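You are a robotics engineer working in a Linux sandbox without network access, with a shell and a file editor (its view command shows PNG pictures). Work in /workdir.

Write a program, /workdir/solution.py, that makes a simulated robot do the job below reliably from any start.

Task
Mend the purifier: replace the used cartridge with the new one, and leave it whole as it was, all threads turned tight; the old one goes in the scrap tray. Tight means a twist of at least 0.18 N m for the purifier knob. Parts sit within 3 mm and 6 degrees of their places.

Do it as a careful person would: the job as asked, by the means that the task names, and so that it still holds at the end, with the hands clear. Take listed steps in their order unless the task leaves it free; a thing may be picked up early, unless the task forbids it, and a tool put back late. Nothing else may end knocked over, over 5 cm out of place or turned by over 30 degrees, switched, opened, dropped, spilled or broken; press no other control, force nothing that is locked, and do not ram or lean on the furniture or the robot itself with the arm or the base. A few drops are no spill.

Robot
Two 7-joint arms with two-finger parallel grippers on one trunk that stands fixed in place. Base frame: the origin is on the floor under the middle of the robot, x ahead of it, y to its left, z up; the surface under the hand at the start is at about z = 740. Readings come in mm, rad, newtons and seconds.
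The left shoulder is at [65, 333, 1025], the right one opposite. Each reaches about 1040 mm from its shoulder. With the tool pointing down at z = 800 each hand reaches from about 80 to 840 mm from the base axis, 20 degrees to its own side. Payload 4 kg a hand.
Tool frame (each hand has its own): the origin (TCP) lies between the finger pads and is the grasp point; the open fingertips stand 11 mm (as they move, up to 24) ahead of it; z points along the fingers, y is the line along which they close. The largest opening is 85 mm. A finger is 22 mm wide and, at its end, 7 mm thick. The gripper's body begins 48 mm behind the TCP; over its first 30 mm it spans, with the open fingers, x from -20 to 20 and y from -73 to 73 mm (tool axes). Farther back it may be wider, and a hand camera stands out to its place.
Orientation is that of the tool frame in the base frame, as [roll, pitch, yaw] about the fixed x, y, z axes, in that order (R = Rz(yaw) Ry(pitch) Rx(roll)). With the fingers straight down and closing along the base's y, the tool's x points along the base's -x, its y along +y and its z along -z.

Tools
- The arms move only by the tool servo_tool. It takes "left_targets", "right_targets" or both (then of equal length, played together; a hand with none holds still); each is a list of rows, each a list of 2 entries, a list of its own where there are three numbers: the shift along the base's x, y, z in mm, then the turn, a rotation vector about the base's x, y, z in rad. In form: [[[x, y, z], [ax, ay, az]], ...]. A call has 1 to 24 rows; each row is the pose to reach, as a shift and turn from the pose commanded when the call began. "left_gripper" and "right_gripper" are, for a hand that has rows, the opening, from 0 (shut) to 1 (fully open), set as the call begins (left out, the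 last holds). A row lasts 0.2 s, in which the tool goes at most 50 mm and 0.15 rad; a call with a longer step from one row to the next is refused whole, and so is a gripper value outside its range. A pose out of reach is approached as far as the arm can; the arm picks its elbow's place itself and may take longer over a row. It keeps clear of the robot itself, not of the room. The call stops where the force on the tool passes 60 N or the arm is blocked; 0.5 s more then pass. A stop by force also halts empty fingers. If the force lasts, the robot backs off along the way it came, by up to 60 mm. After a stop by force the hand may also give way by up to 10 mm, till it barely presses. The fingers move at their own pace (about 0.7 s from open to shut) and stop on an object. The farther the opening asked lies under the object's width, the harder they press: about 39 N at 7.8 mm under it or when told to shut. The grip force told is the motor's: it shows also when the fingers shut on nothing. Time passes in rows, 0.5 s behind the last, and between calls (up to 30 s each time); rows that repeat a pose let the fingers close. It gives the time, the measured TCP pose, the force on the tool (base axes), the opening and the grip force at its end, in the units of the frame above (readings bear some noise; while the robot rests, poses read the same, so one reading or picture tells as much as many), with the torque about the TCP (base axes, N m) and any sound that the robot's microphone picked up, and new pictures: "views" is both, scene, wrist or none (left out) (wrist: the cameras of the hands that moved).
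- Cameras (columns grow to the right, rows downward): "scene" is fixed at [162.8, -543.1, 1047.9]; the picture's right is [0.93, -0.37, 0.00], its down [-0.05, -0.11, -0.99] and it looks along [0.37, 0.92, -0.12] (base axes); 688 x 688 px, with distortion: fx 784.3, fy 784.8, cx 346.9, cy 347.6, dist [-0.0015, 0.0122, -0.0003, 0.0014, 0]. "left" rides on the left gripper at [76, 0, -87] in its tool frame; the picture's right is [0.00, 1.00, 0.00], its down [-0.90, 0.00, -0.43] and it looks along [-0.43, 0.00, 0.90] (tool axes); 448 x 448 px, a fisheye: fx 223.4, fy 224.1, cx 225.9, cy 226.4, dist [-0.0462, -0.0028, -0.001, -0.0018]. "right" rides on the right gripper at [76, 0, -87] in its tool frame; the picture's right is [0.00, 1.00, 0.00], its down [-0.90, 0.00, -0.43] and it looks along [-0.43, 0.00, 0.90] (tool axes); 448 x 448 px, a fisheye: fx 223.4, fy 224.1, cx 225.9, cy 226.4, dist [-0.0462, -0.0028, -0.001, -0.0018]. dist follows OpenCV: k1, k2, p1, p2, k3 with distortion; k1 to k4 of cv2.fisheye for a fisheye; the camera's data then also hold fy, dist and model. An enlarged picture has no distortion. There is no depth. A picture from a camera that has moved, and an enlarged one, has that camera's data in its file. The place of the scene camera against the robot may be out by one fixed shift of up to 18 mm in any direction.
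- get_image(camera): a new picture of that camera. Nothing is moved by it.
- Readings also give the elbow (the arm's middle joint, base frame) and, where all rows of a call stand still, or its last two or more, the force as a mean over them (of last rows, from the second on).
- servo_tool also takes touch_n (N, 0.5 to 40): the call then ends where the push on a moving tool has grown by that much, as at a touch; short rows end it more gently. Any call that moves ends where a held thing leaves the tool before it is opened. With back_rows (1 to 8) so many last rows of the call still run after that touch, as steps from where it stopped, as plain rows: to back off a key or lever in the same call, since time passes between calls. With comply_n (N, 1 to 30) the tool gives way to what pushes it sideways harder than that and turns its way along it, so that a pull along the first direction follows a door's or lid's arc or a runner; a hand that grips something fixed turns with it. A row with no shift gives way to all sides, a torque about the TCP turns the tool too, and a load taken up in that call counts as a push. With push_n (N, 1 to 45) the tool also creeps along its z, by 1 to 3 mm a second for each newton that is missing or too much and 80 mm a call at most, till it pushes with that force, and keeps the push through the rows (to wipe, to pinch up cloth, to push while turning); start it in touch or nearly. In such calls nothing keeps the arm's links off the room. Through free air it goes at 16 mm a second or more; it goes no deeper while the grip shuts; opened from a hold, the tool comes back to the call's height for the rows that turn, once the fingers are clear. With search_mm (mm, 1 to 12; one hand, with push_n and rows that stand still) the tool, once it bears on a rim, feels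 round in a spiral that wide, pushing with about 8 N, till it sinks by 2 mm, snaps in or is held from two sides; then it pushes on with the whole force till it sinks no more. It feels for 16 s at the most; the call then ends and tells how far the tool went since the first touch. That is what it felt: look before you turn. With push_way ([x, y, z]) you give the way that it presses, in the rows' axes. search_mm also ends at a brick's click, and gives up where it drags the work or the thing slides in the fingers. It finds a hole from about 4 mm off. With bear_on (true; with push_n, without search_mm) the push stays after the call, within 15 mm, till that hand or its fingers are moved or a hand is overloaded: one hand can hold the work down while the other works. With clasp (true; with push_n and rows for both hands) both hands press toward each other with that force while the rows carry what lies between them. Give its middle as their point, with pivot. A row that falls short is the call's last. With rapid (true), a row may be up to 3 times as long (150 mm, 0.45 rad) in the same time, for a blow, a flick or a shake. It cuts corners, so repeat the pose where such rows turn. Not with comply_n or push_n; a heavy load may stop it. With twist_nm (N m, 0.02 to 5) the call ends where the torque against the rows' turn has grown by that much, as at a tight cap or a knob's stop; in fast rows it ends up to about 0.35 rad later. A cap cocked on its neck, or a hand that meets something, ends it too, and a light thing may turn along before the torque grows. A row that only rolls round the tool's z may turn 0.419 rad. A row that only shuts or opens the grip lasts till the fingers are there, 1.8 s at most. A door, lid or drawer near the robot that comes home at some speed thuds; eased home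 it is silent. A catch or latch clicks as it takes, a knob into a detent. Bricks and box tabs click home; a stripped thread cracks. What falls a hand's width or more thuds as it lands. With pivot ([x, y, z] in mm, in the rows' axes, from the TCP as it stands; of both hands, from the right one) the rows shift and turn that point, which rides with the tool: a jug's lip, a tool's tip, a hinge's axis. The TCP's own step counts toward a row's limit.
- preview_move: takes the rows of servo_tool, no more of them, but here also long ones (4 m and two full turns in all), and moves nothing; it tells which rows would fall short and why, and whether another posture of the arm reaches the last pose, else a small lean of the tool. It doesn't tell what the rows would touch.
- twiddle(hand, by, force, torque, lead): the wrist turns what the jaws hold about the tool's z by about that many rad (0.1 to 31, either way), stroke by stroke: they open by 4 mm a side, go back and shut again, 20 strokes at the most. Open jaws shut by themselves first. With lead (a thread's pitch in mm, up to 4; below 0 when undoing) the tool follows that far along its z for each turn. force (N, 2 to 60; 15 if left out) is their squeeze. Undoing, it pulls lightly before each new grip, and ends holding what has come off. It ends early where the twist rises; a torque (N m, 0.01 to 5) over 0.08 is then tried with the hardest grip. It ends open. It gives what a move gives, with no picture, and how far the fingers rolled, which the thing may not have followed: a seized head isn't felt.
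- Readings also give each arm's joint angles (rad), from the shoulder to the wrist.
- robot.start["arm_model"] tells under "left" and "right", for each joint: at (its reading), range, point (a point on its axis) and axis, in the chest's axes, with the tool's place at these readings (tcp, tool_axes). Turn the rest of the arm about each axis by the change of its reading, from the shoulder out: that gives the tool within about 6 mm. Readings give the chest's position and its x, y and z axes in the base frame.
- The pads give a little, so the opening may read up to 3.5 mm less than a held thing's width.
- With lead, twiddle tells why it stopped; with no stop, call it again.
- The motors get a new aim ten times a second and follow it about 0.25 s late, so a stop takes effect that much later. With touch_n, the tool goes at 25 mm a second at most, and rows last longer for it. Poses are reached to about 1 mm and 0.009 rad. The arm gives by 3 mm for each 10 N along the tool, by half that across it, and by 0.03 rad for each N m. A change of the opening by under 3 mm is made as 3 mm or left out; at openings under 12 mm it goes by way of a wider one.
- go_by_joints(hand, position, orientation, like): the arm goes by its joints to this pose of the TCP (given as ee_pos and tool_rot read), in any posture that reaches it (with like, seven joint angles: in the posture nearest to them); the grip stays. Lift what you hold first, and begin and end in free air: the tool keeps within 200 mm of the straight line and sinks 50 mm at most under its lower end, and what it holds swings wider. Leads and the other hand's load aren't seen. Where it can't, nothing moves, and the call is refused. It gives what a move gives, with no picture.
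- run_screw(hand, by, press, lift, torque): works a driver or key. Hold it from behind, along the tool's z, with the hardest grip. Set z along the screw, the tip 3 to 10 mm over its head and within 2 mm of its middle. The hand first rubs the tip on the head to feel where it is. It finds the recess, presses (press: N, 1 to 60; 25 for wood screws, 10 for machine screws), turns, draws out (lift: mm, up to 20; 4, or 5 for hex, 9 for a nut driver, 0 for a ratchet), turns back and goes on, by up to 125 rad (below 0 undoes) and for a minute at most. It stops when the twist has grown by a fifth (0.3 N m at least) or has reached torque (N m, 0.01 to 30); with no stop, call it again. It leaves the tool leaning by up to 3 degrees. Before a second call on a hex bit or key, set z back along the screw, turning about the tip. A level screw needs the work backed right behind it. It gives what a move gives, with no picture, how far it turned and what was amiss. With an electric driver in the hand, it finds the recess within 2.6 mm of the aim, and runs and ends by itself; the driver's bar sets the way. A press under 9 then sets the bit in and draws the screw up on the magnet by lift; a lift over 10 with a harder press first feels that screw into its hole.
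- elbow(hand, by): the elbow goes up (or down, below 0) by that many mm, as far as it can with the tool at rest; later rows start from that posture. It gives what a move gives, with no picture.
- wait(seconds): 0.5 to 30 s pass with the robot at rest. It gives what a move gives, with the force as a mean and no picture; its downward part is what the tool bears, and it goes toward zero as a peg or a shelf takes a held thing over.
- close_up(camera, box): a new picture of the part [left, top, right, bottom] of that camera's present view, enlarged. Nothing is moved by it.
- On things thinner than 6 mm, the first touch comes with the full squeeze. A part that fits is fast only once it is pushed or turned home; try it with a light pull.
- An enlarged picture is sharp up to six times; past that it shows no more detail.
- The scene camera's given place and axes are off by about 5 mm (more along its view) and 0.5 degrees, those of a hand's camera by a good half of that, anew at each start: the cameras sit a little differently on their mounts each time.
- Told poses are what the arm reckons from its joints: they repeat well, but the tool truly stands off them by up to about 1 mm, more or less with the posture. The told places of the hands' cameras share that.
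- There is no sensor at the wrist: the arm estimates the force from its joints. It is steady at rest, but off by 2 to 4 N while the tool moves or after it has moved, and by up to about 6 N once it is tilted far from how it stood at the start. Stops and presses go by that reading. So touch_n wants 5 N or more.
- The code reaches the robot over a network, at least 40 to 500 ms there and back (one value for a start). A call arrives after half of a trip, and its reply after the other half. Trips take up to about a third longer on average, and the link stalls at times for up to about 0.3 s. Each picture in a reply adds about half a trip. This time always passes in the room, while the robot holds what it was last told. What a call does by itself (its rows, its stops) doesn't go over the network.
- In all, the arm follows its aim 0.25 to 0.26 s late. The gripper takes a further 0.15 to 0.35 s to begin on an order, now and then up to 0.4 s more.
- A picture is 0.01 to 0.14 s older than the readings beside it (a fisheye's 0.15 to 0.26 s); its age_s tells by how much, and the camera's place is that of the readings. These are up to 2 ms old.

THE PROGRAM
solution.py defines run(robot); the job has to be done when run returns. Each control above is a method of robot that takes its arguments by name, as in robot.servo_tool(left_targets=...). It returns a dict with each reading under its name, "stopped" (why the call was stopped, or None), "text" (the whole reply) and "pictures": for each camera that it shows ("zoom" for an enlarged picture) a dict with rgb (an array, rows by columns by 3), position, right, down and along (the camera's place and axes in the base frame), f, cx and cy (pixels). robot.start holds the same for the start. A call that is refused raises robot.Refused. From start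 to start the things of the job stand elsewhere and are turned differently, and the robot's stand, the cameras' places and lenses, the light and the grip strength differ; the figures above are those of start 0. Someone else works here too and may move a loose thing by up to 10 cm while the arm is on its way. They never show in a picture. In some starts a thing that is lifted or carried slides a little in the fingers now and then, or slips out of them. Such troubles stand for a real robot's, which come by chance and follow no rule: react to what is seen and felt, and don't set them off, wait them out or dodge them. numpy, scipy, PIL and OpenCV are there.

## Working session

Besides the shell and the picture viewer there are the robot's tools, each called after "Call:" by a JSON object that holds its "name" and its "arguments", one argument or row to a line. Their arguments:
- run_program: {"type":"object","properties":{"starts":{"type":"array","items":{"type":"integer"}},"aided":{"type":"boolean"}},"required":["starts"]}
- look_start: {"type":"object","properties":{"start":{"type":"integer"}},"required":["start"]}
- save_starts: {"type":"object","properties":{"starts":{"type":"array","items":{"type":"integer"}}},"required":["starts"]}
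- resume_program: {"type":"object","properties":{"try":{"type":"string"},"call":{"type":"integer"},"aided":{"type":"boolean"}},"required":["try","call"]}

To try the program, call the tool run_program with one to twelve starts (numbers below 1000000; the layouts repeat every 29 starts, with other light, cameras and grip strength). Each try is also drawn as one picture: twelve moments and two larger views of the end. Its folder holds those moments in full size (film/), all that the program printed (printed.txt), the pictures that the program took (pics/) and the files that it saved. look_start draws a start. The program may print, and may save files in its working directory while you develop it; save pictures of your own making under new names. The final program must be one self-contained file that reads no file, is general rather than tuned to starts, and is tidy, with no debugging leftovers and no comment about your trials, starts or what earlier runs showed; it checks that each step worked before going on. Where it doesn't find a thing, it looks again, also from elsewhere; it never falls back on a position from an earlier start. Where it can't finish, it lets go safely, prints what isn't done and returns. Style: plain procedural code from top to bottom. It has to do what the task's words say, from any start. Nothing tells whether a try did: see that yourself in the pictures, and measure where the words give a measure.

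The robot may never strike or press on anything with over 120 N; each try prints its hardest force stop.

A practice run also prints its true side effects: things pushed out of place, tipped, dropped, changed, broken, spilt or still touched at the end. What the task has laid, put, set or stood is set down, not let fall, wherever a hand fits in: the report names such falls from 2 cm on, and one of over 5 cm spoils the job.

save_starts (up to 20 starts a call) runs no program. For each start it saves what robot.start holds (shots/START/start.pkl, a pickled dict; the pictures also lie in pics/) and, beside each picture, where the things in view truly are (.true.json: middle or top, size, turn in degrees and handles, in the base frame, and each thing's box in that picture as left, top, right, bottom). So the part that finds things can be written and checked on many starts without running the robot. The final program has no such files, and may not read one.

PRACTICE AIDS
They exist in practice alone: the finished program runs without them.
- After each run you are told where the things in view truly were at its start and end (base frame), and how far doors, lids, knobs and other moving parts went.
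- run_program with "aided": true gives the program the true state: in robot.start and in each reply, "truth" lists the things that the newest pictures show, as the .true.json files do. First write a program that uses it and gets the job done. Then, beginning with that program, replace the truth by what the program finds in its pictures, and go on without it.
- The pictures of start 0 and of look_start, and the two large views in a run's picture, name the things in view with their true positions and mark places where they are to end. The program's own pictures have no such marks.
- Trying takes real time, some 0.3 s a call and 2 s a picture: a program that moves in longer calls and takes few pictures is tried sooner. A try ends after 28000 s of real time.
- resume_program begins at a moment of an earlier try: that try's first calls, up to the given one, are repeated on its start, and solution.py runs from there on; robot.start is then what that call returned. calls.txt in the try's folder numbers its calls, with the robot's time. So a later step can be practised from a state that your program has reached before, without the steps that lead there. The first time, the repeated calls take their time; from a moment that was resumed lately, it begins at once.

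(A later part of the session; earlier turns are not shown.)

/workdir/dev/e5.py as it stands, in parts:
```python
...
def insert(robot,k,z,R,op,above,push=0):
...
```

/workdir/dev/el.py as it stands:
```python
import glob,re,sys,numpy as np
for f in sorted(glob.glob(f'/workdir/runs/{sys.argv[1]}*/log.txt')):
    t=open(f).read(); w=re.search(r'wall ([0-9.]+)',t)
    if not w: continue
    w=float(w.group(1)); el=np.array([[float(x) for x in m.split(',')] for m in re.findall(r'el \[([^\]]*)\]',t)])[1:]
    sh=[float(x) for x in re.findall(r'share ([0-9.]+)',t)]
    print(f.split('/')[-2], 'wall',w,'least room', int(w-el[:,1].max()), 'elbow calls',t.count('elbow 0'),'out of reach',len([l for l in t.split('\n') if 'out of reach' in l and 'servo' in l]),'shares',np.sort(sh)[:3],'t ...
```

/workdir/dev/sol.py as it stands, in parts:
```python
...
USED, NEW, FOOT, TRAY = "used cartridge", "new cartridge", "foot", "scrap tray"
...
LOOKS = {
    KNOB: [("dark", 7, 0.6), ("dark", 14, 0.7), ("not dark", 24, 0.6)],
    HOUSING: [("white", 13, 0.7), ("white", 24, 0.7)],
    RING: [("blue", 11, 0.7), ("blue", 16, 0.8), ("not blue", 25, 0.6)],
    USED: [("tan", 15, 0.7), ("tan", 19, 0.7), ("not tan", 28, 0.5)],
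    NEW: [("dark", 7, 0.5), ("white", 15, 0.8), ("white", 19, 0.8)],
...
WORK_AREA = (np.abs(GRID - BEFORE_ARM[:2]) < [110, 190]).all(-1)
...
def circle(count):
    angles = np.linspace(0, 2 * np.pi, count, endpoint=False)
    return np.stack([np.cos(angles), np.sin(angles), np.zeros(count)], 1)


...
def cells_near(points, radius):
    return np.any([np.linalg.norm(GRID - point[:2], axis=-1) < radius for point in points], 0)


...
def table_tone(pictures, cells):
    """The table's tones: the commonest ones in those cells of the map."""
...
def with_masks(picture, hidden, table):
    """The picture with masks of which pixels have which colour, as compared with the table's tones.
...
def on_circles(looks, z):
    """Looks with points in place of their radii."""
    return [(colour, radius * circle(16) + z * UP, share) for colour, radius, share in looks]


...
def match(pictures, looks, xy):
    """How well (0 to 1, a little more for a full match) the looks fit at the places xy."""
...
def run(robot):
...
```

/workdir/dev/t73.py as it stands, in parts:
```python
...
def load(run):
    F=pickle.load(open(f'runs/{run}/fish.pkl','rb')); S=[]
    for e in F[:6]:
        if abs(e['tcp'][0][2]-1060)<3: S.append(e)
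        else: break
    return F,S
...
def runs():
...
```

Call:
{"name": "run_program", "arguments": {
  "starts": [230,210,1045,1025,1010,1049],
  "aided": true
}}

```text
start 230: the program ran to its end; ended at 912 s after 449 calls; force stops 0; side effects: none; picture: runs/065_start230/film.png
truly, at the start (base frame, mm): purifier foot middle [652.0, 185.0, 808.0], turned -124.0 degrees; new cartridge middle [805.0, 353.0, 780.0], turned -108.0 degrees; purifier housing middle [644.0, 201.0, 813.0], turned -124.0 degrees; purifier knob middle [644.0, 201.0, 876.0], turned -124.0 degrees; scrap tray top [686.0, 413.0, 744.0], turned -77.0 degrees; water pump middle [547.0, -145.0, 766.0], turned -90.0 degrees; water basin middle [597.0, -15.0, 760.0], turned -90.0 degrees
truly, at the end (base frame, mm): purifier foot middle [652.0, 185.0, 808.0], turned -124.0 degrees; new cartridge middle [596.0, 299.0, 762.0], turned 26.0 degrees; seal ring middle [457.0, 54.0, 748.0], turned 180.0 degrees; purifier housing middle [601.0, 84.0, 791.0], turned 169.0 degrees; purifier knob middle [520.0, 424.0, 752.0], turned -33.0 degrees; used cartridge middle [686.0, 415.0, 784.0], turned -100.0 degrees; scrap tray top [686.0, 413.0, 744.0], turned -77.0 degrees; scrap tray middle [686.0, 413.0, 755.0], turned -77.0 degrees; water basin middle [597.0, -15.0, 760.0], turned -90.0 degrees; leaflet middle [957.0, 316.0, 873.0], turned -89.0 degrees; noodle strainer middle [769.0, -15.0, 761.0], turned -90.0 degrees; battery middle [707.0, -110.0, 765.0], turned -90.0 degrees; water pump middle [547.0, -145.0, 766.0], turned -90.0 degrees; battery cover middle [642.0, -145.0, 755.0], turned -90.0 degrees; dipping cup middle [782.0, -118.0, 762.0], turned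 -90.0 degrees
Setback: the spot for the knob doesn't look free
Setback: the spot for the knob doesn't look free
Setback: the spot for the housing doesn't look free
Setback: the spot for the seal ring doesn't look free
Setback: the new cartridge slipped out of the fingers
Setback: the new cartridge slipped out of the fingers
Setback: the new cartridge doesn't show anywhere within reach
Setback: the new cartridge doesn't show anywhere within reach
Setback: the new cartridge doesn't show anywhere within reach
Setback: the foot doesn't show where it was
Setback: the foot doesn't show where it was
Setback: the foot doesn't show where it was
Stopped, as the foot doesn't show where it was. Not done: new cartridge to the foot, seal ring to the foot, housing to the foot, knob to the foot, used cartridge to the scrap tray
no arm contact

start 210: the program ran to its end; ended at 860 s after 282 calls; force stops 0; side effects: none; picture: runs/065_start210/film.png
truly, at the start (base frame, mm): purifier foot middle [572.0, 161.0, 808.0], turned -45.0 degrees; new cartridge middle [718.0, 382.0, 780.0], turned -95.0 degrees; purifier housing middle [555.0, 156.0, 813.0], turned -45.0 degrees; purifier knob middle [555.0, 156.0, 876.0], turned -45.0 degrees; scrap tray top [694.0, 488.0, 744.0], turned 148.0 degrees; water pump middle [497.0, -145.0, 766.0], turned -90.0 degrees; water basin middle [547.0, -15.0, 760.0], turned -90.0 degrees; scrap tray middle [694.0, 488.0, 755.0], turned 148.0 degrees; battery cover middle [592.0, -145.0, 755.0], turned -90.0 degrees
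truly, at the end (base frame, mm): purifier foot middle [572.0, 161.0, 808.0], turned -45.0 degrees; purifier housing middle [555.0, 156.0, 813.0], turned -45.0 degrees; purifier knob middle [556.0, 156.0, 876.0], turned -127.0 degrees; used cartridge middle [696.0, 489.0, 784.0], turned -63.0 degrees; scrap tray top [694.0, 488.0, 744.0], turned 148.0 degrees; scrap tray middle [694.0, 488.0, 755.0], turned 148.0 degrees; leaflet middle [906.0, 288.0, 873.0], turned -90.0 degrees; water pump middle [497.0, -145.0, 766.0], turned -90.0 degrees; battery cover middle [592.0, -145.0, 755.0], turned -90.0 degrees
Setback: the knob doesn't show between the fingers
Done: the new cartridge is in, the knob is tight and the used cartridge is in the tray.
no arm contact

start 1045: the program ran to its end; ended at 844 s after 294 calls; force stops 0; side effects: none; picture: runs/065_start1045/film.png
truly, at the start (base frame, mm): purifier foot middle [433.0, 45.0, 808.0], turned -78.0 degrees; new cartridge middle [564.0, 280.0, 780.0], turned -88.0 degrees; purifier housing middle [416.0, 50.0, 813.0], turned -78.0 degrees; purifier knob middle [416.0, 50.0, 876.0], turned -78.0 degrees; scrap tray top [517.0, 376.0, 744.0], turned 30.0 degrees; water basin middle [397.0, -115.0, 760.0], turned -90.0 degrees; battery middle [507.0, -210.0, 765.0], turned -90.0 degrees; noodle strainer middle [569.0, -115.0, 761.0], turned -90.0 degrees; scrap tray middle [517.0, 376.0, 755.0], turned 30.0 degrees; battery cover middle [442.0, -245.0, 755.0], turned -90.0 degrees; dipping cup middle [582.0, -218.0, 762.0], turned -90.0 degrees; battery middle [507.0, -280.0, 765.0], turned -90.0 degrees; water pump middle [347.0, -245.0, 766.0], turned -90.0 degrees; pump spout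 middle [578.0, -287.0, 753.0], turned 80.0 degrees; leaflet middle [715.0, 193.0, 873.0], turned -89.0 degrees
truly, at the end (base frame, mm): purifier foot middle [433.0, 46.0, 808.0], turned -79.0 degrees; purifier housing middle [416.0, 50.0, 813.0], turned -83.0 degrees; purifier knob middle [416.0, 50.0, 876.0], turned -64.0 degrees; used cartridge middle [518.0, 377.0, 784.0], turned -23.0 degrees; scrap tray top [517.0, 376.0, 744.0], turned 30.0 degrees; scrap tray middle [517.0, 376.0, 755.0], turned 30.0 degrees; leaflet middle [715.0, 193.0, 873.0], turned -89.0 degrees; battery cover middle [442.0, -245.0, 755.0], turned -90.0 degrees; water pump middle [347.0, -245.0, 766.0], turned -90.0 degrees; battery middle [507.0, -280.0, 765.0], turned -90.0 degrees; battery middle [507.0, -210.0, 765.0], turned -90.0 degrees; water basin middle [397.0, -115.0, 760.0], turned -90.0 degrees; pump spout middle [578.0, -287.0, 753.0], turned 80.0 degrees; dipping cup middle [582.0, -218.0, 762.0], turned -90.0 degrees
Setback: the new cartridge doesn't show between the fingers
Done: the new cartridge is in, the knob is tight and the used cartridge is in the tray.
no arm contact

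start 1025: the program ran to its end; ended at 779 s after 270 calls; force stops 0; side effects: none; picture: runs/065_start1025/film.png
truly, at the start (base frame, mm): purifier foot middle [602.0, 101.0, 808.0], turned -123.0 degrees; new cartridge middle [730.0, 190.0, 780.0], turned -108.0 degrees; purifier housing middle [593.0, 116.0, 813.0], turned -123.0 degrees; purifier knob middle [593.0, 116.0, 876.0], turned -123.0 degrees; scrap tray top [591.0, 372.0, 744.0], turned -82.0 degrees; scrap tray middle [591.0, 372.0, 755.0], turned -82.0 degrees; water basin middle [547.0, -115.0, 760.0], turned -90.0 degrees; water pump middle [497.0, -245.0, 766.0], turned -90.0 degrees
truly, at the end (base frame, mm): purifier foot middle [602.0, 101.0, 808.0], turned -123.0 degrees; purifier housing middle [594.0, 116.0, 813.0], turned -129.0 degrees; purifier knob middle [593.0, 116.0, 876.0], turned -63.0 degrees; used cartridge middle [592.0, 374.0, 784.0], turned -97.0 degrees; scrap tray top [592.0, 372.0, 744.0], turned -82.0 degrees; scrap tray middle [592.0, 372.0, 755.0], turned -82.0 degrees; water pump middle [497.0, -245.0, 766.0], turned -90.0 degrees; battery cover middle [592.0, -245.0, 755.0], turned -90.0 degrees; leaflet middle [913.0, 233.0, 873.0], turned -86.0 degrees; water basin middle [547.0, -115.0, 760.0], turned -90.0 degrees
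Done: the new cartridge is in, the knob is tight and the used cartridge is in the tray.
no arm contact

start 1010: the program ran to its end; ended at 852 s after 301 calls; force stops 0; side effects: none; picture: runs/065_start1010/film.png
truly, at the start (base frame, mm): purifier foot middle [388.0, 60.0, 808.0], turned -114.0 degrees; new cartridge middle [496.0, 249.0, 780.0], turned -101.0 degrees; purifier housing middle [377.0, 74.0, 813.0], turned -114.0 degrees; purifier knob middle [377.0, 74.0, 876.0], turned -114.0 degrees; scrap tray top [472.0, 392.0, 744.0], turned -177.0 degrees; water basin middle [397.0, -115.0, 760.0], turned -90.0 degrees; noodle strainer middle [569.0, -115.0, 761.0], turned -90.0 degrees; battery middle [507.0, -210.0, 765.0], turned -90.0 degrees; scrap tray middle [472.0, 392.0, 755.0], turned -177.0 degrees; water pump middle [347.0, -245.0, 766.0], turned -90.0 degrees; battery cover middle [442.0, -245.0, 755.0], turned -90.0 degrees; dipping cup middle [582.0, -218.0, 762.0], turned -90.0 degrees; battery middle [507.0, -280.0, 765.0], turned -90.0 degrees; pump spout middle [578.0, -287.0, 753.0], turned 80.0 degrees
truly, at the end (base frame, mm): purifier foot middle [388.0, 60.0, 808.0], turned -114.0 degrees; purifier housing middle [377.0, 74.0, 813.0], turned 173.0 degrees; purifier knob middle [377.0, 74.0, 876.0], turned 145.0 degrees; used cartridge middle [473.0, 392.0, 784.0], turned -113.0 degrees; scrap tray top [472.0, 392.0, 744.0], turned -177.0 degrees; scrap tray middle [472.0, 392.0, 755.0], turned -177.0 degrees; battery cover middle [442.0, -245.0, 755.0], turned -90.0 degrees; water pump middle [347.0, -245.0, 766.0], turned -90.0 degrees; battery middle [507.0, -280.0, 765.0], turned -90.0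 degrees; leaflet middle [747.0, 200.0, 873.0], turned -95.0 degrees; battery middle [507.0, -210.0, 765.0], turned -90.0 degrees; water basin middle [397.0, -115.0, 760.0], turned -90.0 degrees; pump spout middle [578.0, -287.0, 753.0], turned 80.0 degrees; dipping cup middle [582.0, -218.0, 762.0], turned -90.0 degrees
Setback: the housing slipped out of the fingers
Done: the new cartridge is in, the knob is tight and the used cartridge is in the tray.
no arm contact

start 1049: the program ran to its end; ended at 783 s after 284 calls; force stops 0; side effects: none; picture: runs/065_start1049/film.png
truly, at the start (base frame, mm): purifier foot middle [507.0, 62.0, 808.0], turned -115.0 degrees; new cartridge middle [627.0, 209.0, 780.0], turned -83.0 degrees; purifier housing middle [496.0, 76.0, 813.0], turned -115.0 degrees; purifier knob middle [496.0, 76.0, 876.0], turned -115.0 degrees; scrap tray top [457.0, 274.0, 744.0], turned -51.0 degrees; water basin middle [547.0, -115.0, 760.0], turned -90.0 degrees; water pump middle [497.0, -245.0, 766.0], turned -90.0 degrees; battery cover middle [592.0, -245.0, 755.0], turned -90.0 degrees; battery middle [657.0, -210.0, 765.0], turned -90.0 degrees; scrap tray middle [457.0, 274.0, 755.0], turned -51.0 degrees; battery middle [657.0, -280.0, 765.0], turned -90.0 degrees; noodle strainer middle [719.0, -115.0, 761.0], turned -90.0 degrees; dipping cup middle [732.0, -218.0, 762.0], turned -90.0 degrees
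truly, at the end (base frame, mm): purifier foot middle [507.0, 62.0, 808.0], turned -115.0 degrees; purifier housing middle [497.0, 76.0, 813.0], turned 177.0 degrees; purifier knob middle [496.0, 76.0, 876.0], turned -82.0 degrees; used cartridge middle [458.0, 275.0, 784.0], turned -91.0 degrees; scrap tray top [457.0, 274.0, 744.0], turned -51.0 degrees; scrap tray middle [457.0, 274.0, 755.0], turned -51.0 degrees; water pump middle [497.0, -245.0, 766.0], turned -90.0 degrees; battery cover middle [592.0, -245.0, 755.0], turned -90.0 degrees; leaflet middle [803.0, 255.0, 873.0], turned -89.0 degrees; water basin middle [547.0, -115.0, 760.0], turned -90.0 degrees
Setback: the housing doesn't show where it was
Done: the new cartridge is in, the knob is tight and the used cartridge is in the tray.
no arm contact
```

```bash
cd /workdir; python3 dev/el.py 065; grep -v '^ *[0-9]* *[0-9.]*     ' runs/065_start230/log.txt | sed -n '/BROUGHT used/,$p' | grep -v STANCE | sed 's/array//g; s/  */ /g' | cut -c1-260 | head -150
```

```text
065_start1010 wall 484.0 least room 154 elbow calls 1 out of reach 0 shares [0.2 0.2 0.2] tight ['-82.0', '-101.0']
065_start1025 wall 490.0 least room 138 elbow calls 1 out of reach 0 shares [0.67 0.67 0.67] tight ['79.0', '60.0']
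065_start1045 wall 484.0 least room 145 elbow calls 1 out of reach 0 shares [0.25 0.71 0.77] tight ['34.0', '15.0']
065_start1049 wall 493.0 least room 162 elbow calls 1 out of reach 0 shares [0.7  0.75 0.76] tight ['49.0', '33.0']
065_start210 wall 607.0 least room 201 elbow calls 0 out of reach 0 shares [0.19 0.68 0.68] tight ['-63.0', '-82.0']
065_start230 wall 604.0 least room 240 elbow calls 0 out of reach 1 shares [0.   0.14 0.62] tight []
175 463.9 BROUGHT used cartridge scrap tray {'used cartridge': (([686., 415., 824.]), 0, -100.0), 'foot': (([652., 185., 875.]), 0, -124.0)}
177 466.1 match 1 dark ground 561 -> [804.53 353.4 ] 1.05
178 466.1 fit new cartridge [-0.02 0.96 0.26 0. ] share 0.82 at [804.52 352.45 819.74] err (([-0.48, -0.55, -0.26]), 0)
178 466.1 LOCATE new cartridge [804.51 352.44 820. ] true (([805., 353., 820.]), 0, -108.0)
181 473.2 fit new cartridge held [-0.55 -0.04 0.41 0.3 ] share 0.92 at [804.4 352.44 819.64] err (([-0.6 , -0.56, -0.36]), 0)
181 473.2 HOLD new cartridge [ 1.52 -0.04 -6.28] 0.304
183 478.4 go raised Setback the new cartridge slipped out of the fingers
183 478.4 bring raised Setback the new cartridge slipped out of the fingers
183 478.4 bring raised Setback the new cartridge slipped out of the fingers
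194 491.2 match 4 not table table 5901 -> [644.27 202.5 ] 0.95
194 491.2 match 4 dark ground 5483 -> [793.11 334.19] 1.03
194 491.2 SURVEY {'foot': ([643.31, 200.32, 762. ]), 'scrap tray': ([686.48, 414.63, 770. ]), 'knob': ([520.19, 423.5 , 764. ]), 'housing': ([600.18, 84.21, 842. ]), 'seal ring': ([456.12, 54.25, 756. ]), 'used cartridge': ([686. , 414.86, 824. ]), 'new cartri
196 495.3 match 1 dark ground 561 -> [796. 335.14] 1.03
197 495.3 fit new cartridge [-0.59 0.28 -0.2 0. ] share 0.79 at [795.41 334.85 820.2 ] err (([-0.59, -0.15, 0.2 ]), 0)
197 495.3 LOCATE new cartridge [795.41 334.85 820. ] true (([796., 335., 820.]), 0, -98.0)
199 497.1 match 1 dark ground 561 -> [796.09 335.09] 1.05
200 497.1 fit new cartridge [-0.51 0.45 0.35 0. ] share 0.82 at [795.58 334.64 819.65] err (([-0.42, -0.36, -0.35]), 0)
200 497.1 LOCATE new cartridge [795.58 334.63 820. ] true (([796., 335., 820.]), 0, -98.0)
203 505.0 fit new cartridge held [-0.75 0.08 1.22 0.3 ] share 0.90 at [795.54 335.18 819.51] err (([-0.46, 0.18, -0.49]), 0)
203 505.0 HOLD new cartridge [ 1.31 0.08 -5.46] 0.299
205 509.5 go raised Setback the new cartridge slipped out of the fingers
205 509.5 bring raised Setback the new cartridge slipped out of the fingers
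205 509.5 bring raised Setback the new cartridge slipped out of the fingers
216 521.3 match 4 not table table 5901 -> [506.46 179.53] 0.95
216 521.3 match 4 dark ground 5587 -> [872.71 444.27] 0.05
216 521.3 match 4 dark ground 39917 -> [ 707.31 -100.03] 0.21
216 521.3 SURVEY {'foot': ([506.46, 179.53, 762. ]), 'scrap tray': ([686.48, 414.63, 770. ]), 'knob': ([520.19, 423.5 , 764. ]), 'housing': ([600.18, 84.21, 842. ]), 'seal ring': ([456.12, 54.25, 756. ]), 'used cartridge': ([686. , 414.86, 824. ]), 'new cartri
218 523.8 match 1 not table white 558 -> [443.1 179.99] 0.17
218 523.8 locate raised Setback the new cartridge doesn't show where it was
218 523.8 LYING new cartridge [897.79 490.99 762. ] -38 0.98 {'name': 'new cartridge', 'centre': [780.0, 265.0, 762.0], 'size': [44.0, 44.0, 80.0], 'yaw': 167.0, 'tilt': 90, 'foot_top_z': [738.0, 786.0]}
218 523.8 choose_stance raised Setback the new cartridge is out of reach
218 523.8 choose_stance raised Setback the new cartridge is out of reach
218 523.8 choose_stance raised Setback the new cartridge is out of reach
220 527.2 LYING new cartridge [870. 484. 762.] -86 0.00 {'name': 'new cartridge', 'centre': [780.0, 265.0, 762.0], 'size': [44.0, 44.0, 80.0], 'yaw': 167.0, 'tilt': 90, 'foot_top_z': [738.0, 786.0]}
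220 527.2 LYING new cartridge [895.53 443.1 762. ] -16 0.98 {'name': 'new cartridge', 'centre': [780.0, 265.0, 762.0], 'size': [44.0, 44.0, 80.0], 'yaw': 167.0, 'tilt': 90, 'foot_top_z': [738.0, 786.0]}
220 527.2 choose_stance raised Setback the new cartridge is out of reach
220 527.2 choose_stance raised Setback the new cartridge is out of reach
220 527.2 choose_stance raised Setback the new cartridge is out of reach
222 531.6 LYING new cartridge [870. 430. 762.] -86 0.00 {'name': 'new cartridge', 'centre': [780.0, 265.0, 762.0], 'size': [44.0, 44.0, 80.0], 'yaw': 167.0, 'tilt': 90, 'foot_top_z': [738.0, 786.0]}
222 531.6 LYING new cartridge [902.84 397.71 762. ] -3 1.00 {'name': 'new cartridge', 'centre': [780.0, 265.0, 762.0], 'size': [44.0, 44.0, 80.0], 'yaw': 167.0, 'tilt': 90, 'foot_top_z': [738.0, 786.0]}
222 531.6 choose_stance raised Setback the new cartridge is out of reach
222 531.6 choose_stance raised Setback the new cartridge is out of reach
222 531.6 choose_stance raised Setback the new cartridge is out of reach
224 537.1 LYING new cartridge [876. 388. 762.] -86 0.00 {'name': 'new cartridge', 'centre': [780.0, 265.0, 762.0], 'size': [44.0, 44.0, 80.0], 'yaw': 167.0, 'tilt': 90, 'foot_top_z': [738.0, 786.0]}
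224 537.1 LYING new cartridge [898.74 292.4 762. ] 30 0.97 {'name': 'new cartridge', 'centre': [780.0, 265.0, 762.0], 'size': [44.0, 44.0, 80.0], 'yaw': 167.0, 'tilt': 90, 'foot_top_z': [738.0, 786.0]}
224 537.1 choose_stance raised Setback the new cartridge is out of reach
224 537.1 choose_stance raised Setback the new cartridge is out of reach
224 537.1 choose_stance raised Setback the new cartridge is out of reach
226 541.1 LYING new cartridge [869.95 286.02 762. ] 3 0.01 {'name': 'new cartridge', 'centre': [780.0, 265.0, 762.0], 'size': [44.0, 44.0, 80.0], 'yaw': 167.0, 'tilt': 90, 'foot_top_z': [738.0, 786.0]}
226 541.1 see_lying raised Setback the new cartridge doesn't show anywhere within reach
236 550.6 match 4 not table table 4488 -> [504.83 198.93] 0.93
236 550.6 match 4 dark ground 5587 -> [840.75 362.38] 0.11
236 550.6 match 4 dark ground 39934 -> [ 528.63 -111.67] 0.26
236 550.6 SURVEY {'foot': ([506.46, 179.53, 762. ]), 'scrap tray': ([686.48, 414.63, 770. ]), 'knob': ([520.19, 423.5 , 764. ]), 'housing': ([600.18, 84.21, 842. ]), 'seal ring': ([456.12, 54.25, 756. ]), 'used cartridge': ([686. , 414.86, 824. ]), 'new cartri
238 553.4 match 1 not table white 558 -> [443.32 177.66] 0.11
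238 553.4 locate raised Setback the new cartridge doesn't show where it was
238 553.4 LYING new cartridge [898.58 228.07 762. ] -3 1.00 {'name': 'new cartridge', 'centre': [780.0, 265.0, 762.0], 'size': [44.0, 44.0, 80.0], 'yaw': 167.0, 'tilt': 90, 'foot_top_z': [738.0, 786.0]}
238 553.4 choose_stance raised Setback the new cartridge is out of reach
238 553.4 choose_stance raised Setback the new cartridge is out of reach
238 553.4 choose_stance raised Setback the new cartridge is out of reach
240 556.7 LYING new cartridge [870. 220. 762.] -86 0.00 {'name': 'new cartridge', 'centre': [780.0, 265.0, 762.0], 'size': [44.0, 44.0, 80.0], 'yaw': 167.0, 'tilt': 90, 'foot_top_z': [738.0, 786.0]}
240 556.7 LYING new cartridge [900.37 143.43 762. ] 19 1.02 {'name': 'new cartridge', 'centre': [780.0, 265.0, 762.0], 'size': [44.0, 44.0, 80.0], 'yaw': 167.0, 'tilt': 90, 'foot_top_z': [738.0, 786.0]}
240 556.7 choose_stance raised Setback the new cartridge is out of reach
240 556.7 choose_stance raised Setback the new cartridge is out of reach
240 556.7 choose_stance raised Setback the new cartridge is out of reach
242 559.9 LYING new cartridge [876. 130. 762.] -86 0.00 {'name': 'new cartridge', 'centre': [780.0, 265.0, 762.0], 'size': [44.0, 44.0, 80.0], 'yaw': 167.0, 'tilt': 90, 'foot_top_z': [738.0, 786.0]}
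242 559.9 LYING new cartridge [870.65 -62.55 762. ] -55 1.01 {'name': 'new cartridge', 'centre': [780.0, 265.0, 762.0], 'size': [44.0, 44.0, 80.0], 'yaw': 167.0, 'tilt': 90, 'foot_top_z': [738.0, 786.0]}
242 559.9 choose_stance raised Setback the new cartridge is out of reach
242 559.9 choose_stance raised Setback the new cartridge is out of reach
242 559.9 choose_stance raised Setback the new cartridge is out of reach
244 564.8 LYING new cartridge [830.79 -86.3 762. ] 82 0.39 {'name': 'new cartridge', 'centre': [780.0, 265.0, 762.0], 'size': [44.0, 44.0, 80.0], 'yaw': 167.0, 'tilt': 90, 'foot_top_z': [738.0, 786.0]}
244 564.8 LYING new cartridge [896.39 289.73 762. ] 22 1.00 {'name': 'new cartridge', 'centre': [780.0, 265.0, 762.0], 'size': [44.0, 44.0, 80.0], 'yaw': 167.0, 'tilt': 90, 'foot_top_z': [738.0, 786.0]}
244 564.8 choose_stance raised Setback the new cartridge is out of reach
244 564.8 choose_stance raised Setback the new cartridge is out of reach
244 564.8 choose_stance raised Setback the new cartridge is out of reach
246 569.8 LYING new cartridge [869.99 280.01 762. ] 12 0.01 {'name': 'new cartridge', 'centre': [780.0, 265.0, 762.0], 'size': [44.0, 44.0, 80.0], 'yaw': 167.0, 'tilt': 90, 'foot_top_z': [738.0, 786.0]}
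246 569.8 see_lying raised Setback the new cartridge doesn't show anywhere within reach
256 579.4 match 4 not table table 4488 -> [508.39 165.39] 0.87
256 579.4 match 4 white ground 4563 -> [601.47 93.81] 0.62
256 579.4 match 4 dark ground 5587 -> [840.08 370.14] 0.01
256 579.4 match 4 dark ground 39961 -> [700.75 -92.15] 0.18
256 579.4 SURVEY {'foot': ([506.46, 179.53, 762. ]), 'scrap tray': ([686.48, 414.63, 770. ]), 'knob': ([520.19, 423.5 , 764. ]), 'housing': ([600.18, 84.21, 842. ]), 'seal ring': ([456.12, 54.25, 756. ]), 'used cartridge': ([686. , 414.86, 824. ]), 'new cartri
258 582.4 match 1 not table white 558 -> [442.9 157.17] 0.17
258 582.4 locate raised Setback the new cartridge doesn't show where it was
258 582.4 LYING new cartridge [876.17 420.14 762. ] 69 1.00 {'name': 'new cartridge', 'centre': [780.0, 265.0, 762.0], 'size': [44.0, 44.0, 80.0], 'yaw': 167.0, 'tilt': 90, 'foot_top_z': [738.0, 786.0]}
258 582.4 choose_stance raised Setback the new cartridge is out of reach
258 582.4 choose_stance raised Setback the new cartridge is out of reach
258 582.4 choose_stance raised Setback the new cartridge is out of reach
260 585.7 LYING new cartridge [852. 406. 762.] -86 0.00 {'name': 'new cartridge', 'centre': [780.0, 265.0, 762.0], 'size': [44.0, 44.0, 80.0], 'yaw': 167.0, 'tilt': 90, 'foot_top_z': [738.0, 786.0]}
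260 585.7 LYING new cartridge [899.6 291.35 762. ] 5 0.99 {'name': 'new cartridge', 'centre': [780.0, 265.0, 762.0], 'size': [44.0, 44.0, 80.0], 'yaw': 167.0, 'tilt': 90, 'foot_top_z': [738.0, 786.0]}
260 585.7 choose_stance raised Setback the new cartridge is out of reach
260 585.7 choose_stance raised Setback the new cartridge is out of reach
260 585.7 choose_stance raised Setback the new cartridge is out of reach
262 589.0 LYING new cartridge [869.96 292.03 762. ] 3 0.01 {'name': 'new cartridge', 'centre': [780.0, 265.0, 762.0], 'size': [44.0, 44.0, 80.0], 'yaw': 167.0, 'tilt': 90, 'foot_top_z': [738.0, 786.0]}
262 589.0 LYING new cartridge [902.08 138.91 762. ] -7 0.99 {'name': 'new cartridge', 'centre': [780.0, 265.0, 762.0], 'size': [44.0, 44.0, 80.0], 'yaw': 167.0, 'tilt': 90, 'foot_top_z': [738.0, 786.0]}
262 589.0 choose_stance raised Setback the new cartridge is out of reach
262 589.0 choose_stance raised Setback the new cartridge is out of reach
262 589.0 choose_stance raised Setback the new cartridge is out of reach
264 593.2 LYING new cartridge [876. 130. 762.] -86 0.00 {'name': 'new cartridge', 'centre': [780.0, 265.0, 762.0], 'size': [44.0, 44.0, 80.0], 'yaw': 167.0, 'tilt': 90, 'foot_top_z': [738.0, 786.0]}
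264 593.2 LYING new cartridge [913.98 -32.73 762. ] 87 0.98 {'name': 'new cartridge', 'centre': [780.0, 265.0, 762.0], 'size': [44.0, 44.0, 80.0], 'yaw': 167.0, 'tilt': 90, 'foot_top_z': [738.0, 786.0]}
264 593.2 choose_stance raised Setback the new cartridge is out of reach
264 593.2 choose_stance raised Setback the new cartridge is out of reach
264 593.2 choose_stance raised Setback the new cartridge is out of reach
266 597.2 LYING new cartridge [888. -44. 762.] -86 0.00 {'name': 'new cartridge', 'centre': [780.0, 265.0, 762.0], 'size': [44.0, 44.0, 80.0], 'yaw': 167.0, 'tilt': 90, 'foot_top_z': [738.0, 786.0]}
266 597.2 see_lying raised Setback the new cartridge doesn't show anywhere within reach
276 606.8 match 4 not table table 4488 -> [486.39 238.66] 0.94
276 606.8 match 4 dark ground 5591 -> [895. 360.42] 0.07
276 606.8 match 4 dark ground 40090 -> [ 708.2 -101.26] 0.29
276 606.8 SURVEY {'foot': ([486.39, 238.66, 762. ]), 'scrap tray': ([686.48, 414.63, 770. ]), 'knob': ([520.19, 423.5 , 764. ]), 'housing': ([600.18, 84.21, 842. ]), 'seal ring': ([456.12, 54.25, 756. ]), 'used cartridge': ([686. , 414.86, 824. ]), 'new cartri
278 609.5 match 1 not table white 560 -> [434.25 205.89] 0.14
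278 609.5 locate raised Setback the new cartridge doesn't show where it was
278 609.5 LYING new cartridge [781.58 266.92 762. ] 79 1.03 {'name': 'new cartridge', 'centre': [780.0, 265.0, 762.0], 'size': [44.0, 44.0, 80.0], 'yaw': 167.0, 'tilt': 90, 'foot_top_z': [738.0, 786.0]}
278 609.5 choose_stance raised Setback the new cartridge is out of reach
278 609.5 choose_stance raised Setback the new cartridge is out of reach
280 612.5 LYING new cartridge [782. 267.18 762. ] 78 1.05 {'name': 'new cartridge', 'centre': [780.0, 265.0, 762.0], 'size': [44.0, 44.0, 80.0], 'yaw': 167.0, 'tilt': 90, 'foot_top_z': [738.0, 786.0]}
280 612.5 TOP toward 258
298 642.8 match 4 not table table 3949 -> [538.65 295.92] 0.94
298 642.8 match 4 dark ground 5591 -> [843.46 360.31] 0.05
298 642.8 match 4 dark ground 40107 -> [ 700.76 -119.68] 0.40
298 642.8 SURVEY {'foot': ([538.65, 295.92, 762. ]), 'scrap tray': ([686.48, 414.63, 770. ]), 'knob': ([520.19, 423.5 , 764. ]), 'housing': ([600.18, 84.21, 842. ]), 'seal ring': ([456.12, 54.25, 756. ]), 'used cartridge': ([686. , 414.86, 824. ]), 'new cartri
300 646.0 match 1 not table white 554 -> [504. 280.] 0.00
300 646.0 locate raised Setback the new cartridge doesn't show where it was
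300 646.0 LYING new cartridge [897.5 240.64 762. ] 8 1.01 {'name': 'new cartridge', 'centre': [737.0, 272.0, 761.0], 'size': [44.0, 44.0, 80.0], 'yaw': 172.0, 'tilt': 90, 'foot_top_z': [734.0, 788.0]}
300 646.0 choose_stance raised Setback the new cartridge is out of reach
300 646.0 choose_stance raised Setback the new cartridge is out of reach
300 646.0 choose_stance raised Setback the new cartridge is out of reach
302 649.1 LYING new cartridge [888.4 278.29 762. ] -15 0.05 {'name': 'new cartridge', 'centre': [737.0, 272.0, 761.0], 'size': [44.0, 44.0, 80.0], 'yaw': 172.0, 'tilt': 90, 'foot_top_z': [734.0, 788.0]}
302 649.1 LYING new cartridge [897.1 144.1 762. ] 41 1.01 {'name': 'new cartridge', 'centre': [737.0, 272.0, 761.0], 'size': [44.0, 44.0, 80.0], 'yaw': 172.0, 'tilt': 90, 'foot_top_z': [734.0, 788.0]}
302 649.1 choose_stance raised Setback the new cartridge is out of reach
302 649.1 choose_stance raised Setback the new cartridge is out of reach
302 649.1 choose_stance raised Setback the new cartridge is out of reach
304 652.2 LYING new cartridge [870. 136. 762.] -86 0.00 {'name': 'new cartridge', 'centre': [737.0, 272.0, 761.0], 'size': [44.0, 44.0, 80.0], 'yaw': 172.0, 'tilt': 90, 'foot_top_z': [734.0, 788.0]}
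304 652.2 LYING new cartridge [877.75 -35.97 762. ] 4 1.01 {'name': 'new cartridge', 'centre': [737.0, 272.0, 761.0], 'size': [44.0, 44.0, 80.0], 'yaw': 172.0, 'tilt': 90, 'foot_top_z': [734.0, 788.0]}
304 652.2 choose_stance raised Setback the new cartridge is out of reach
304 652.2 choose_stance raised Setback the new cartridge is out of reach
304 652.2 choose_stance raised Setback the new cartridge is out of reach
306 658.3 LYING new cartridge [835.26 -38.4 762. ] 74 0.82 {'name': 'new cartridge', 'centre': [737.0, 272.0, 761.0], 'size': [44.0, 44.0, 80.0], 'yaw': 172.0, 'tilt': 90, 'foot_top_z': [734.0, 788.0]}
306 658.3 TOP toward 254
326 694.3 match 4 not table table 5260 -> [534.73 301.89] 0.90
326 694.3 match 4 white ground 4563 -> [598.95 94.26] 0.58
326 694.3 match 4 dark ground 5594 -> [843.06 384.19] 0.13
326 694.3 match 4 dark ground 40115 -> [ 524.68 -109.79] 0.12
326 694.3 SURVEY {'foot': ([538.65, 295.92, 762. ]), 'scrap tray': ([686.48, 414.63, 770. ]), 'knob': ([520.19, 423.5 , 764. ]), 'housing': ([600.18, 84.21, 842. ]), 'seal ring': ([456.12, 54.25, 756. ]), 'used cartridge': ([686. , 414.86, 824. ]), 'new cartri
328 698.1 match 1 not table white 554 -> [504. 280.] 0.00
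328 698.1 locate raised Setback the new cartridge doesn't show where it was
328 698.1 LYING new cartridge [896.08 281.85 762. ] 19 1.00 {'name': 'new cartridge', 'centre': [737.0, 272.0, 761.0], 'size': [44.0, 44.0, 80.0], 'yaw': 172.0, 'tilt': 90, 'foot_top_z': [734.0, 788.0]}
328 698.1 choose_stance raised Setback the new cartridge is out of reach
328 698.1 choose_stance raised Setback the new cartridge is out of reach
328 698.1 choose_stance raised Setback the new cartridge is out of reach
330 702.3 LYING new cartridge [870. 268. 762.] -86 0.00 {'name': 'new cartridge', 'centre': [737.0, 272.0, 761.0], 'size': [44.0, 44.0, 80.0], 'yaw': 172.0, 'tilt': 90, 'foot_top_z': [734.0, 788.0]}
```

```bash
cd /workdir; ls -la /tmp/lying.pkl; sed -n 1,40p dev/t64.py; cat > dev/t77.py <<'E'
# bare foot: colours near its middle, in surveys and close looks
import sys; sys.path.insert(0,'dev')
from t73 import *
from sol import *
def five(run):
    F,S=load(run); out=[]; i=len(S); first=[e for e in F[len(S):] if FOOT in e['places']]
    groups=[]; 
    for e in F[len(S):]:
        if e['built'] or FOOT not in e['places']: continue
        sv=abs(e['tcp'][0][2]-1060)<3
        if sv and groups and groups[-1][0] and e['n']-groups[-1][1][-1]['n']<4: groups[-1][1].append(e)
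        else: groups.append((sv,[e]))
    if not groups: return []
    foot=[e for e in F if e['built']==[USED] and FOOT in e['places']][-1]['places'][FOOT]
    for sv,G in groups:
        shots=[e['shot'] for e in G]
        if not sv and np.linalg.norm(shots[0][0]['position'][:2]-foot[:2])>10: continue
        if sv and len(G)<4: continue
        t=table_tone([p for p,_ in shots],WORK_AREA if sv else cells_near([foot],120)&~cells_near([foot],80)); P=[with_masks(*s,t) for s in shots]
        fr=lambda c,r,z:(-0.8+np.sqrt(0.64+match(P,on_circles([(c,r,1.0)],z),foot[None])[0]))/0.5
        L=on_circles(LOOKS[FOOT],762)
        out.append((run[4:],G[0]['n'],sv,np.array([fr('dark',3,762),fr('dark',6,762),fr('dark',3,768),fr('dark',6,768),fr('dark',2,870),fr('not white',4,765)]),np.array([match(P,L,foot[None,:2]+d*circle(8)[:,:2]).max() for d in (0,20,30,45,60)])))
    return out
if __name__=='__main__':
    cv2.setNumThreads(1)
    with Pool(2) as P: res=sum(P.map(five,runs()+['065_start230','065_start210'],1),[])
    for r in res:
        if r[2] or '230' in r[0] or '210' in r[0]: print(*r)
    a=np.array([r[3] for r in res if not r[2]]); print('close min',a.min(0),'p10',np.percentile(a,10,0),'med',np.median(a,0))
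E
python3 dev/t77.py
```

```text
-rw-r--r-- 1 agent agent 531309906 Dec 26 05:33 /tmp/lying.pkl
import sys,pickle,glob,numpy as np,cv2,importlib
sys.path.insert(0,'dev')
TN={'knob':'purifier knob','housing':'purifier housing','seal ring':'seal ring','used cartridge':'used cartridge','new cartridge':'new cartridge'}
def cases():
    out=[]
    for f in sorted(glob.glob('runs/*/fish.pkl')):
        try: F=pickle.load(open(f,'rb'))
        except Exception: continue
        groups=[];g=[]
        for e in F:
            if abs(e['tcp'][0][2]-1060)<3: g.append(e)
            else:
                if g: groups.append(g); g=[]
                groups.append([e])
        if g: groups.append(g)
        for g in groups:
            if len(g) not in (1,4,6): continue
            for n,tn in TN.items():
                ts=[e['truth'][tn] for e in g if tn in e['truth']]
                if ts and abs(ts[-1]['tilt']-90)<8 and ts[-1]['centre'][2]<775 and g[0]['held'] is None:
                    t=ts[-1]
                    if len(g)==1 and np.linalg.norm(g[0]['shot'][0]['position'][:2]-t['centre'][:2])>25: continue
                    out.append((f[5:-9],g[0]['n'],n,np.array(t['centre'][:2]),np.radians(t['yaw']+90),[e['shot'] for e in g],dict(g[0]['places'])))
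    return out
C=cases(); pickle.dump(C,open('/tmp/lying.pkl','wb')); print(len(C), sum(len(c[5])>1 for c in C))
start85 139 True [0.95 0.96 0.93 0.92 0.   0.95] [1.04 1.01 0.98 0.72 0.59]
start85 150 True [0.78 0.93 0.75 0.89 0.   0.79] [1.04 1.01 0.98 0.77 0.62]
start85 161 True [0.98 0.95 0.94 0.91 0.   0.93] [1.04 1.   0.98 0.74 0.55]
start85 172 True [0.95 0.93 0.88 0.89 0.   0.89] [1.03 1.01 0.97 0.74 0.54]
start85 183 True [0.7  0.87 0.65 0.82 0.   0.7 ] [1.04 1.01 0.98 0.77 0.61]
start101 137 True [0.98 0.87 0.91 0.83 0.   0.9 ] [1.04 1.   0.98 0.78 0.61]
start104 145 True [0.81 0.93 0.78 0.9  0.   0.82] [1.02 0.99 0.97 0.79 0.57]
start108 115 True [0.4  0.4  0.32 0.33 0.   0.92] [1.03 0.99 0.62 0.48 0.31]
start112 279 True [1.   1.   1.   0.94 0.   1.  ] [1.05 1.   0.98 0.85 0.71]
start230 151 False [0.07 0.66 0.08 0.67 0.02 0.22] [1.05 1.01 0.99 0.91 0.64]
start210 133 False [0.   0.47 0.   0.49 0.   0.  ] [1.04 1.01 0.98 0.9  0.7 ]
start1045 144 True [1.   0.97 0.97 0.81 0.   0.98] [1.04 1.02 0.99 0.88 0.76]
start210 137 False [0.   0.72 0.   0.77 0.   0.48] [1.03 1.01 0.98 0.68 0.57]
start230 188 True [0.77 0.9  0.73 0.84 0.   0.94] [0.78 0.46 0.34 0.37 0.45]
start230 210 True [0.8  0.81 0.72 0.79 0.   1.  ] [0.91 0.38 0.32 0.4  0.57]
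start230 230 True [0.94 0.91 0.85 0.86 0.   0.95] [0.07 0.06 0.09 0.12 0.27]
start230 250 True [0.74 0.7  0.72 0.62 0.   1.  ] [0.95 0.47 0.33 0.51 0.66]
start230 270 True [0.98 0.94 0.9  0.93 0.   0.96] [0.51 0.27 0.19 0.19 0.29]
start230 292 True [0.92 0.89 0.81 0.9  0.   0.96] [0.15 0.11 0.09 0.14 0.31]
start230 320 True [0.76 0.81 0.73 0.79 0.   1.  ] [0.7  0.32 0.25 0.32 0.63]
start230 354 True [0.89 0.8  0.76 0.77 0.   1.  ] [0.91 0.35 0.37 0.42 0.54]
start230 386 True [0.99 0.94 0.89 0.91 0.   0.96] [0.07 0.14 0.07 0.1  0.14]
start230 413 True [0.73 0.82 0.68 0.76 0.   1.  ] [0.94 0.42 0.36 0.5  0.64]
start230 430 True [0.92 0.87 0.8  0.87 0.   0.93] [0.58 0.19 0.19 0.3  0.69]
start230 188 True [0.77 0.9  0.73 0.84 0.   0.94] [0.78 0.46 0.34 0.37 0.45]
start230 210 True [0.8  0.81 0.72 0.79 0.   1.  ] [0.91 0.38 0.32 0.4  0.57]
start230 230 True [0.94 0.91 0.85 0.86 0.   0.95] [0.07 0.06 0.09 0.12 0.27]
start230 250 True [0.74 0.7  0.72 0.62 0.   1.  ] [0.95 0.47 0.33 0.51 0.66]
start230 270 True [0.98 0.94 0.9  0.93 0.   0.96] [0.51 0.27 0.19 0.19 0.29]
start230 292 True [0.92 0.89 0.81 0.9  0.   0.96] [0.15 0.11 0.09 0.14 0.31]
start230 320 True [0.76 0.81 0.73 0.79 0.   1.  ] [0.7  0.32 0.25 0.32 0.63]
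start230 354 True [0.89 0.8  0.76 0.77 0.   1.  ] [0.91 0.35 0.37 0.42 0.54]
start230 386 True [0.99 0.94 0.89 0.91 0.   0.96] [0.07 0.14 0.07 0.1  0.14]
start230 413 True [0.73 0.82 0.68 0.76 0.   1.  ] [0.94 0.42 0.36 0.5  0.64]
start230 430 True [0.92 0.87 0.8  0.87 0.   0.93] [0.58 0.19 0.19 0.3  0.69]
start210 137 False [0.   0.72 0.   0.77 0.   0.48] [1.03 1.01 0.98 0.68 0.57]
close min [0. 0. 0. 0. 0. 0.] p10 [0. 0. 0. 0. 0. 0.] med [0.   0.55 0.   0.58 0.   0.05]
```

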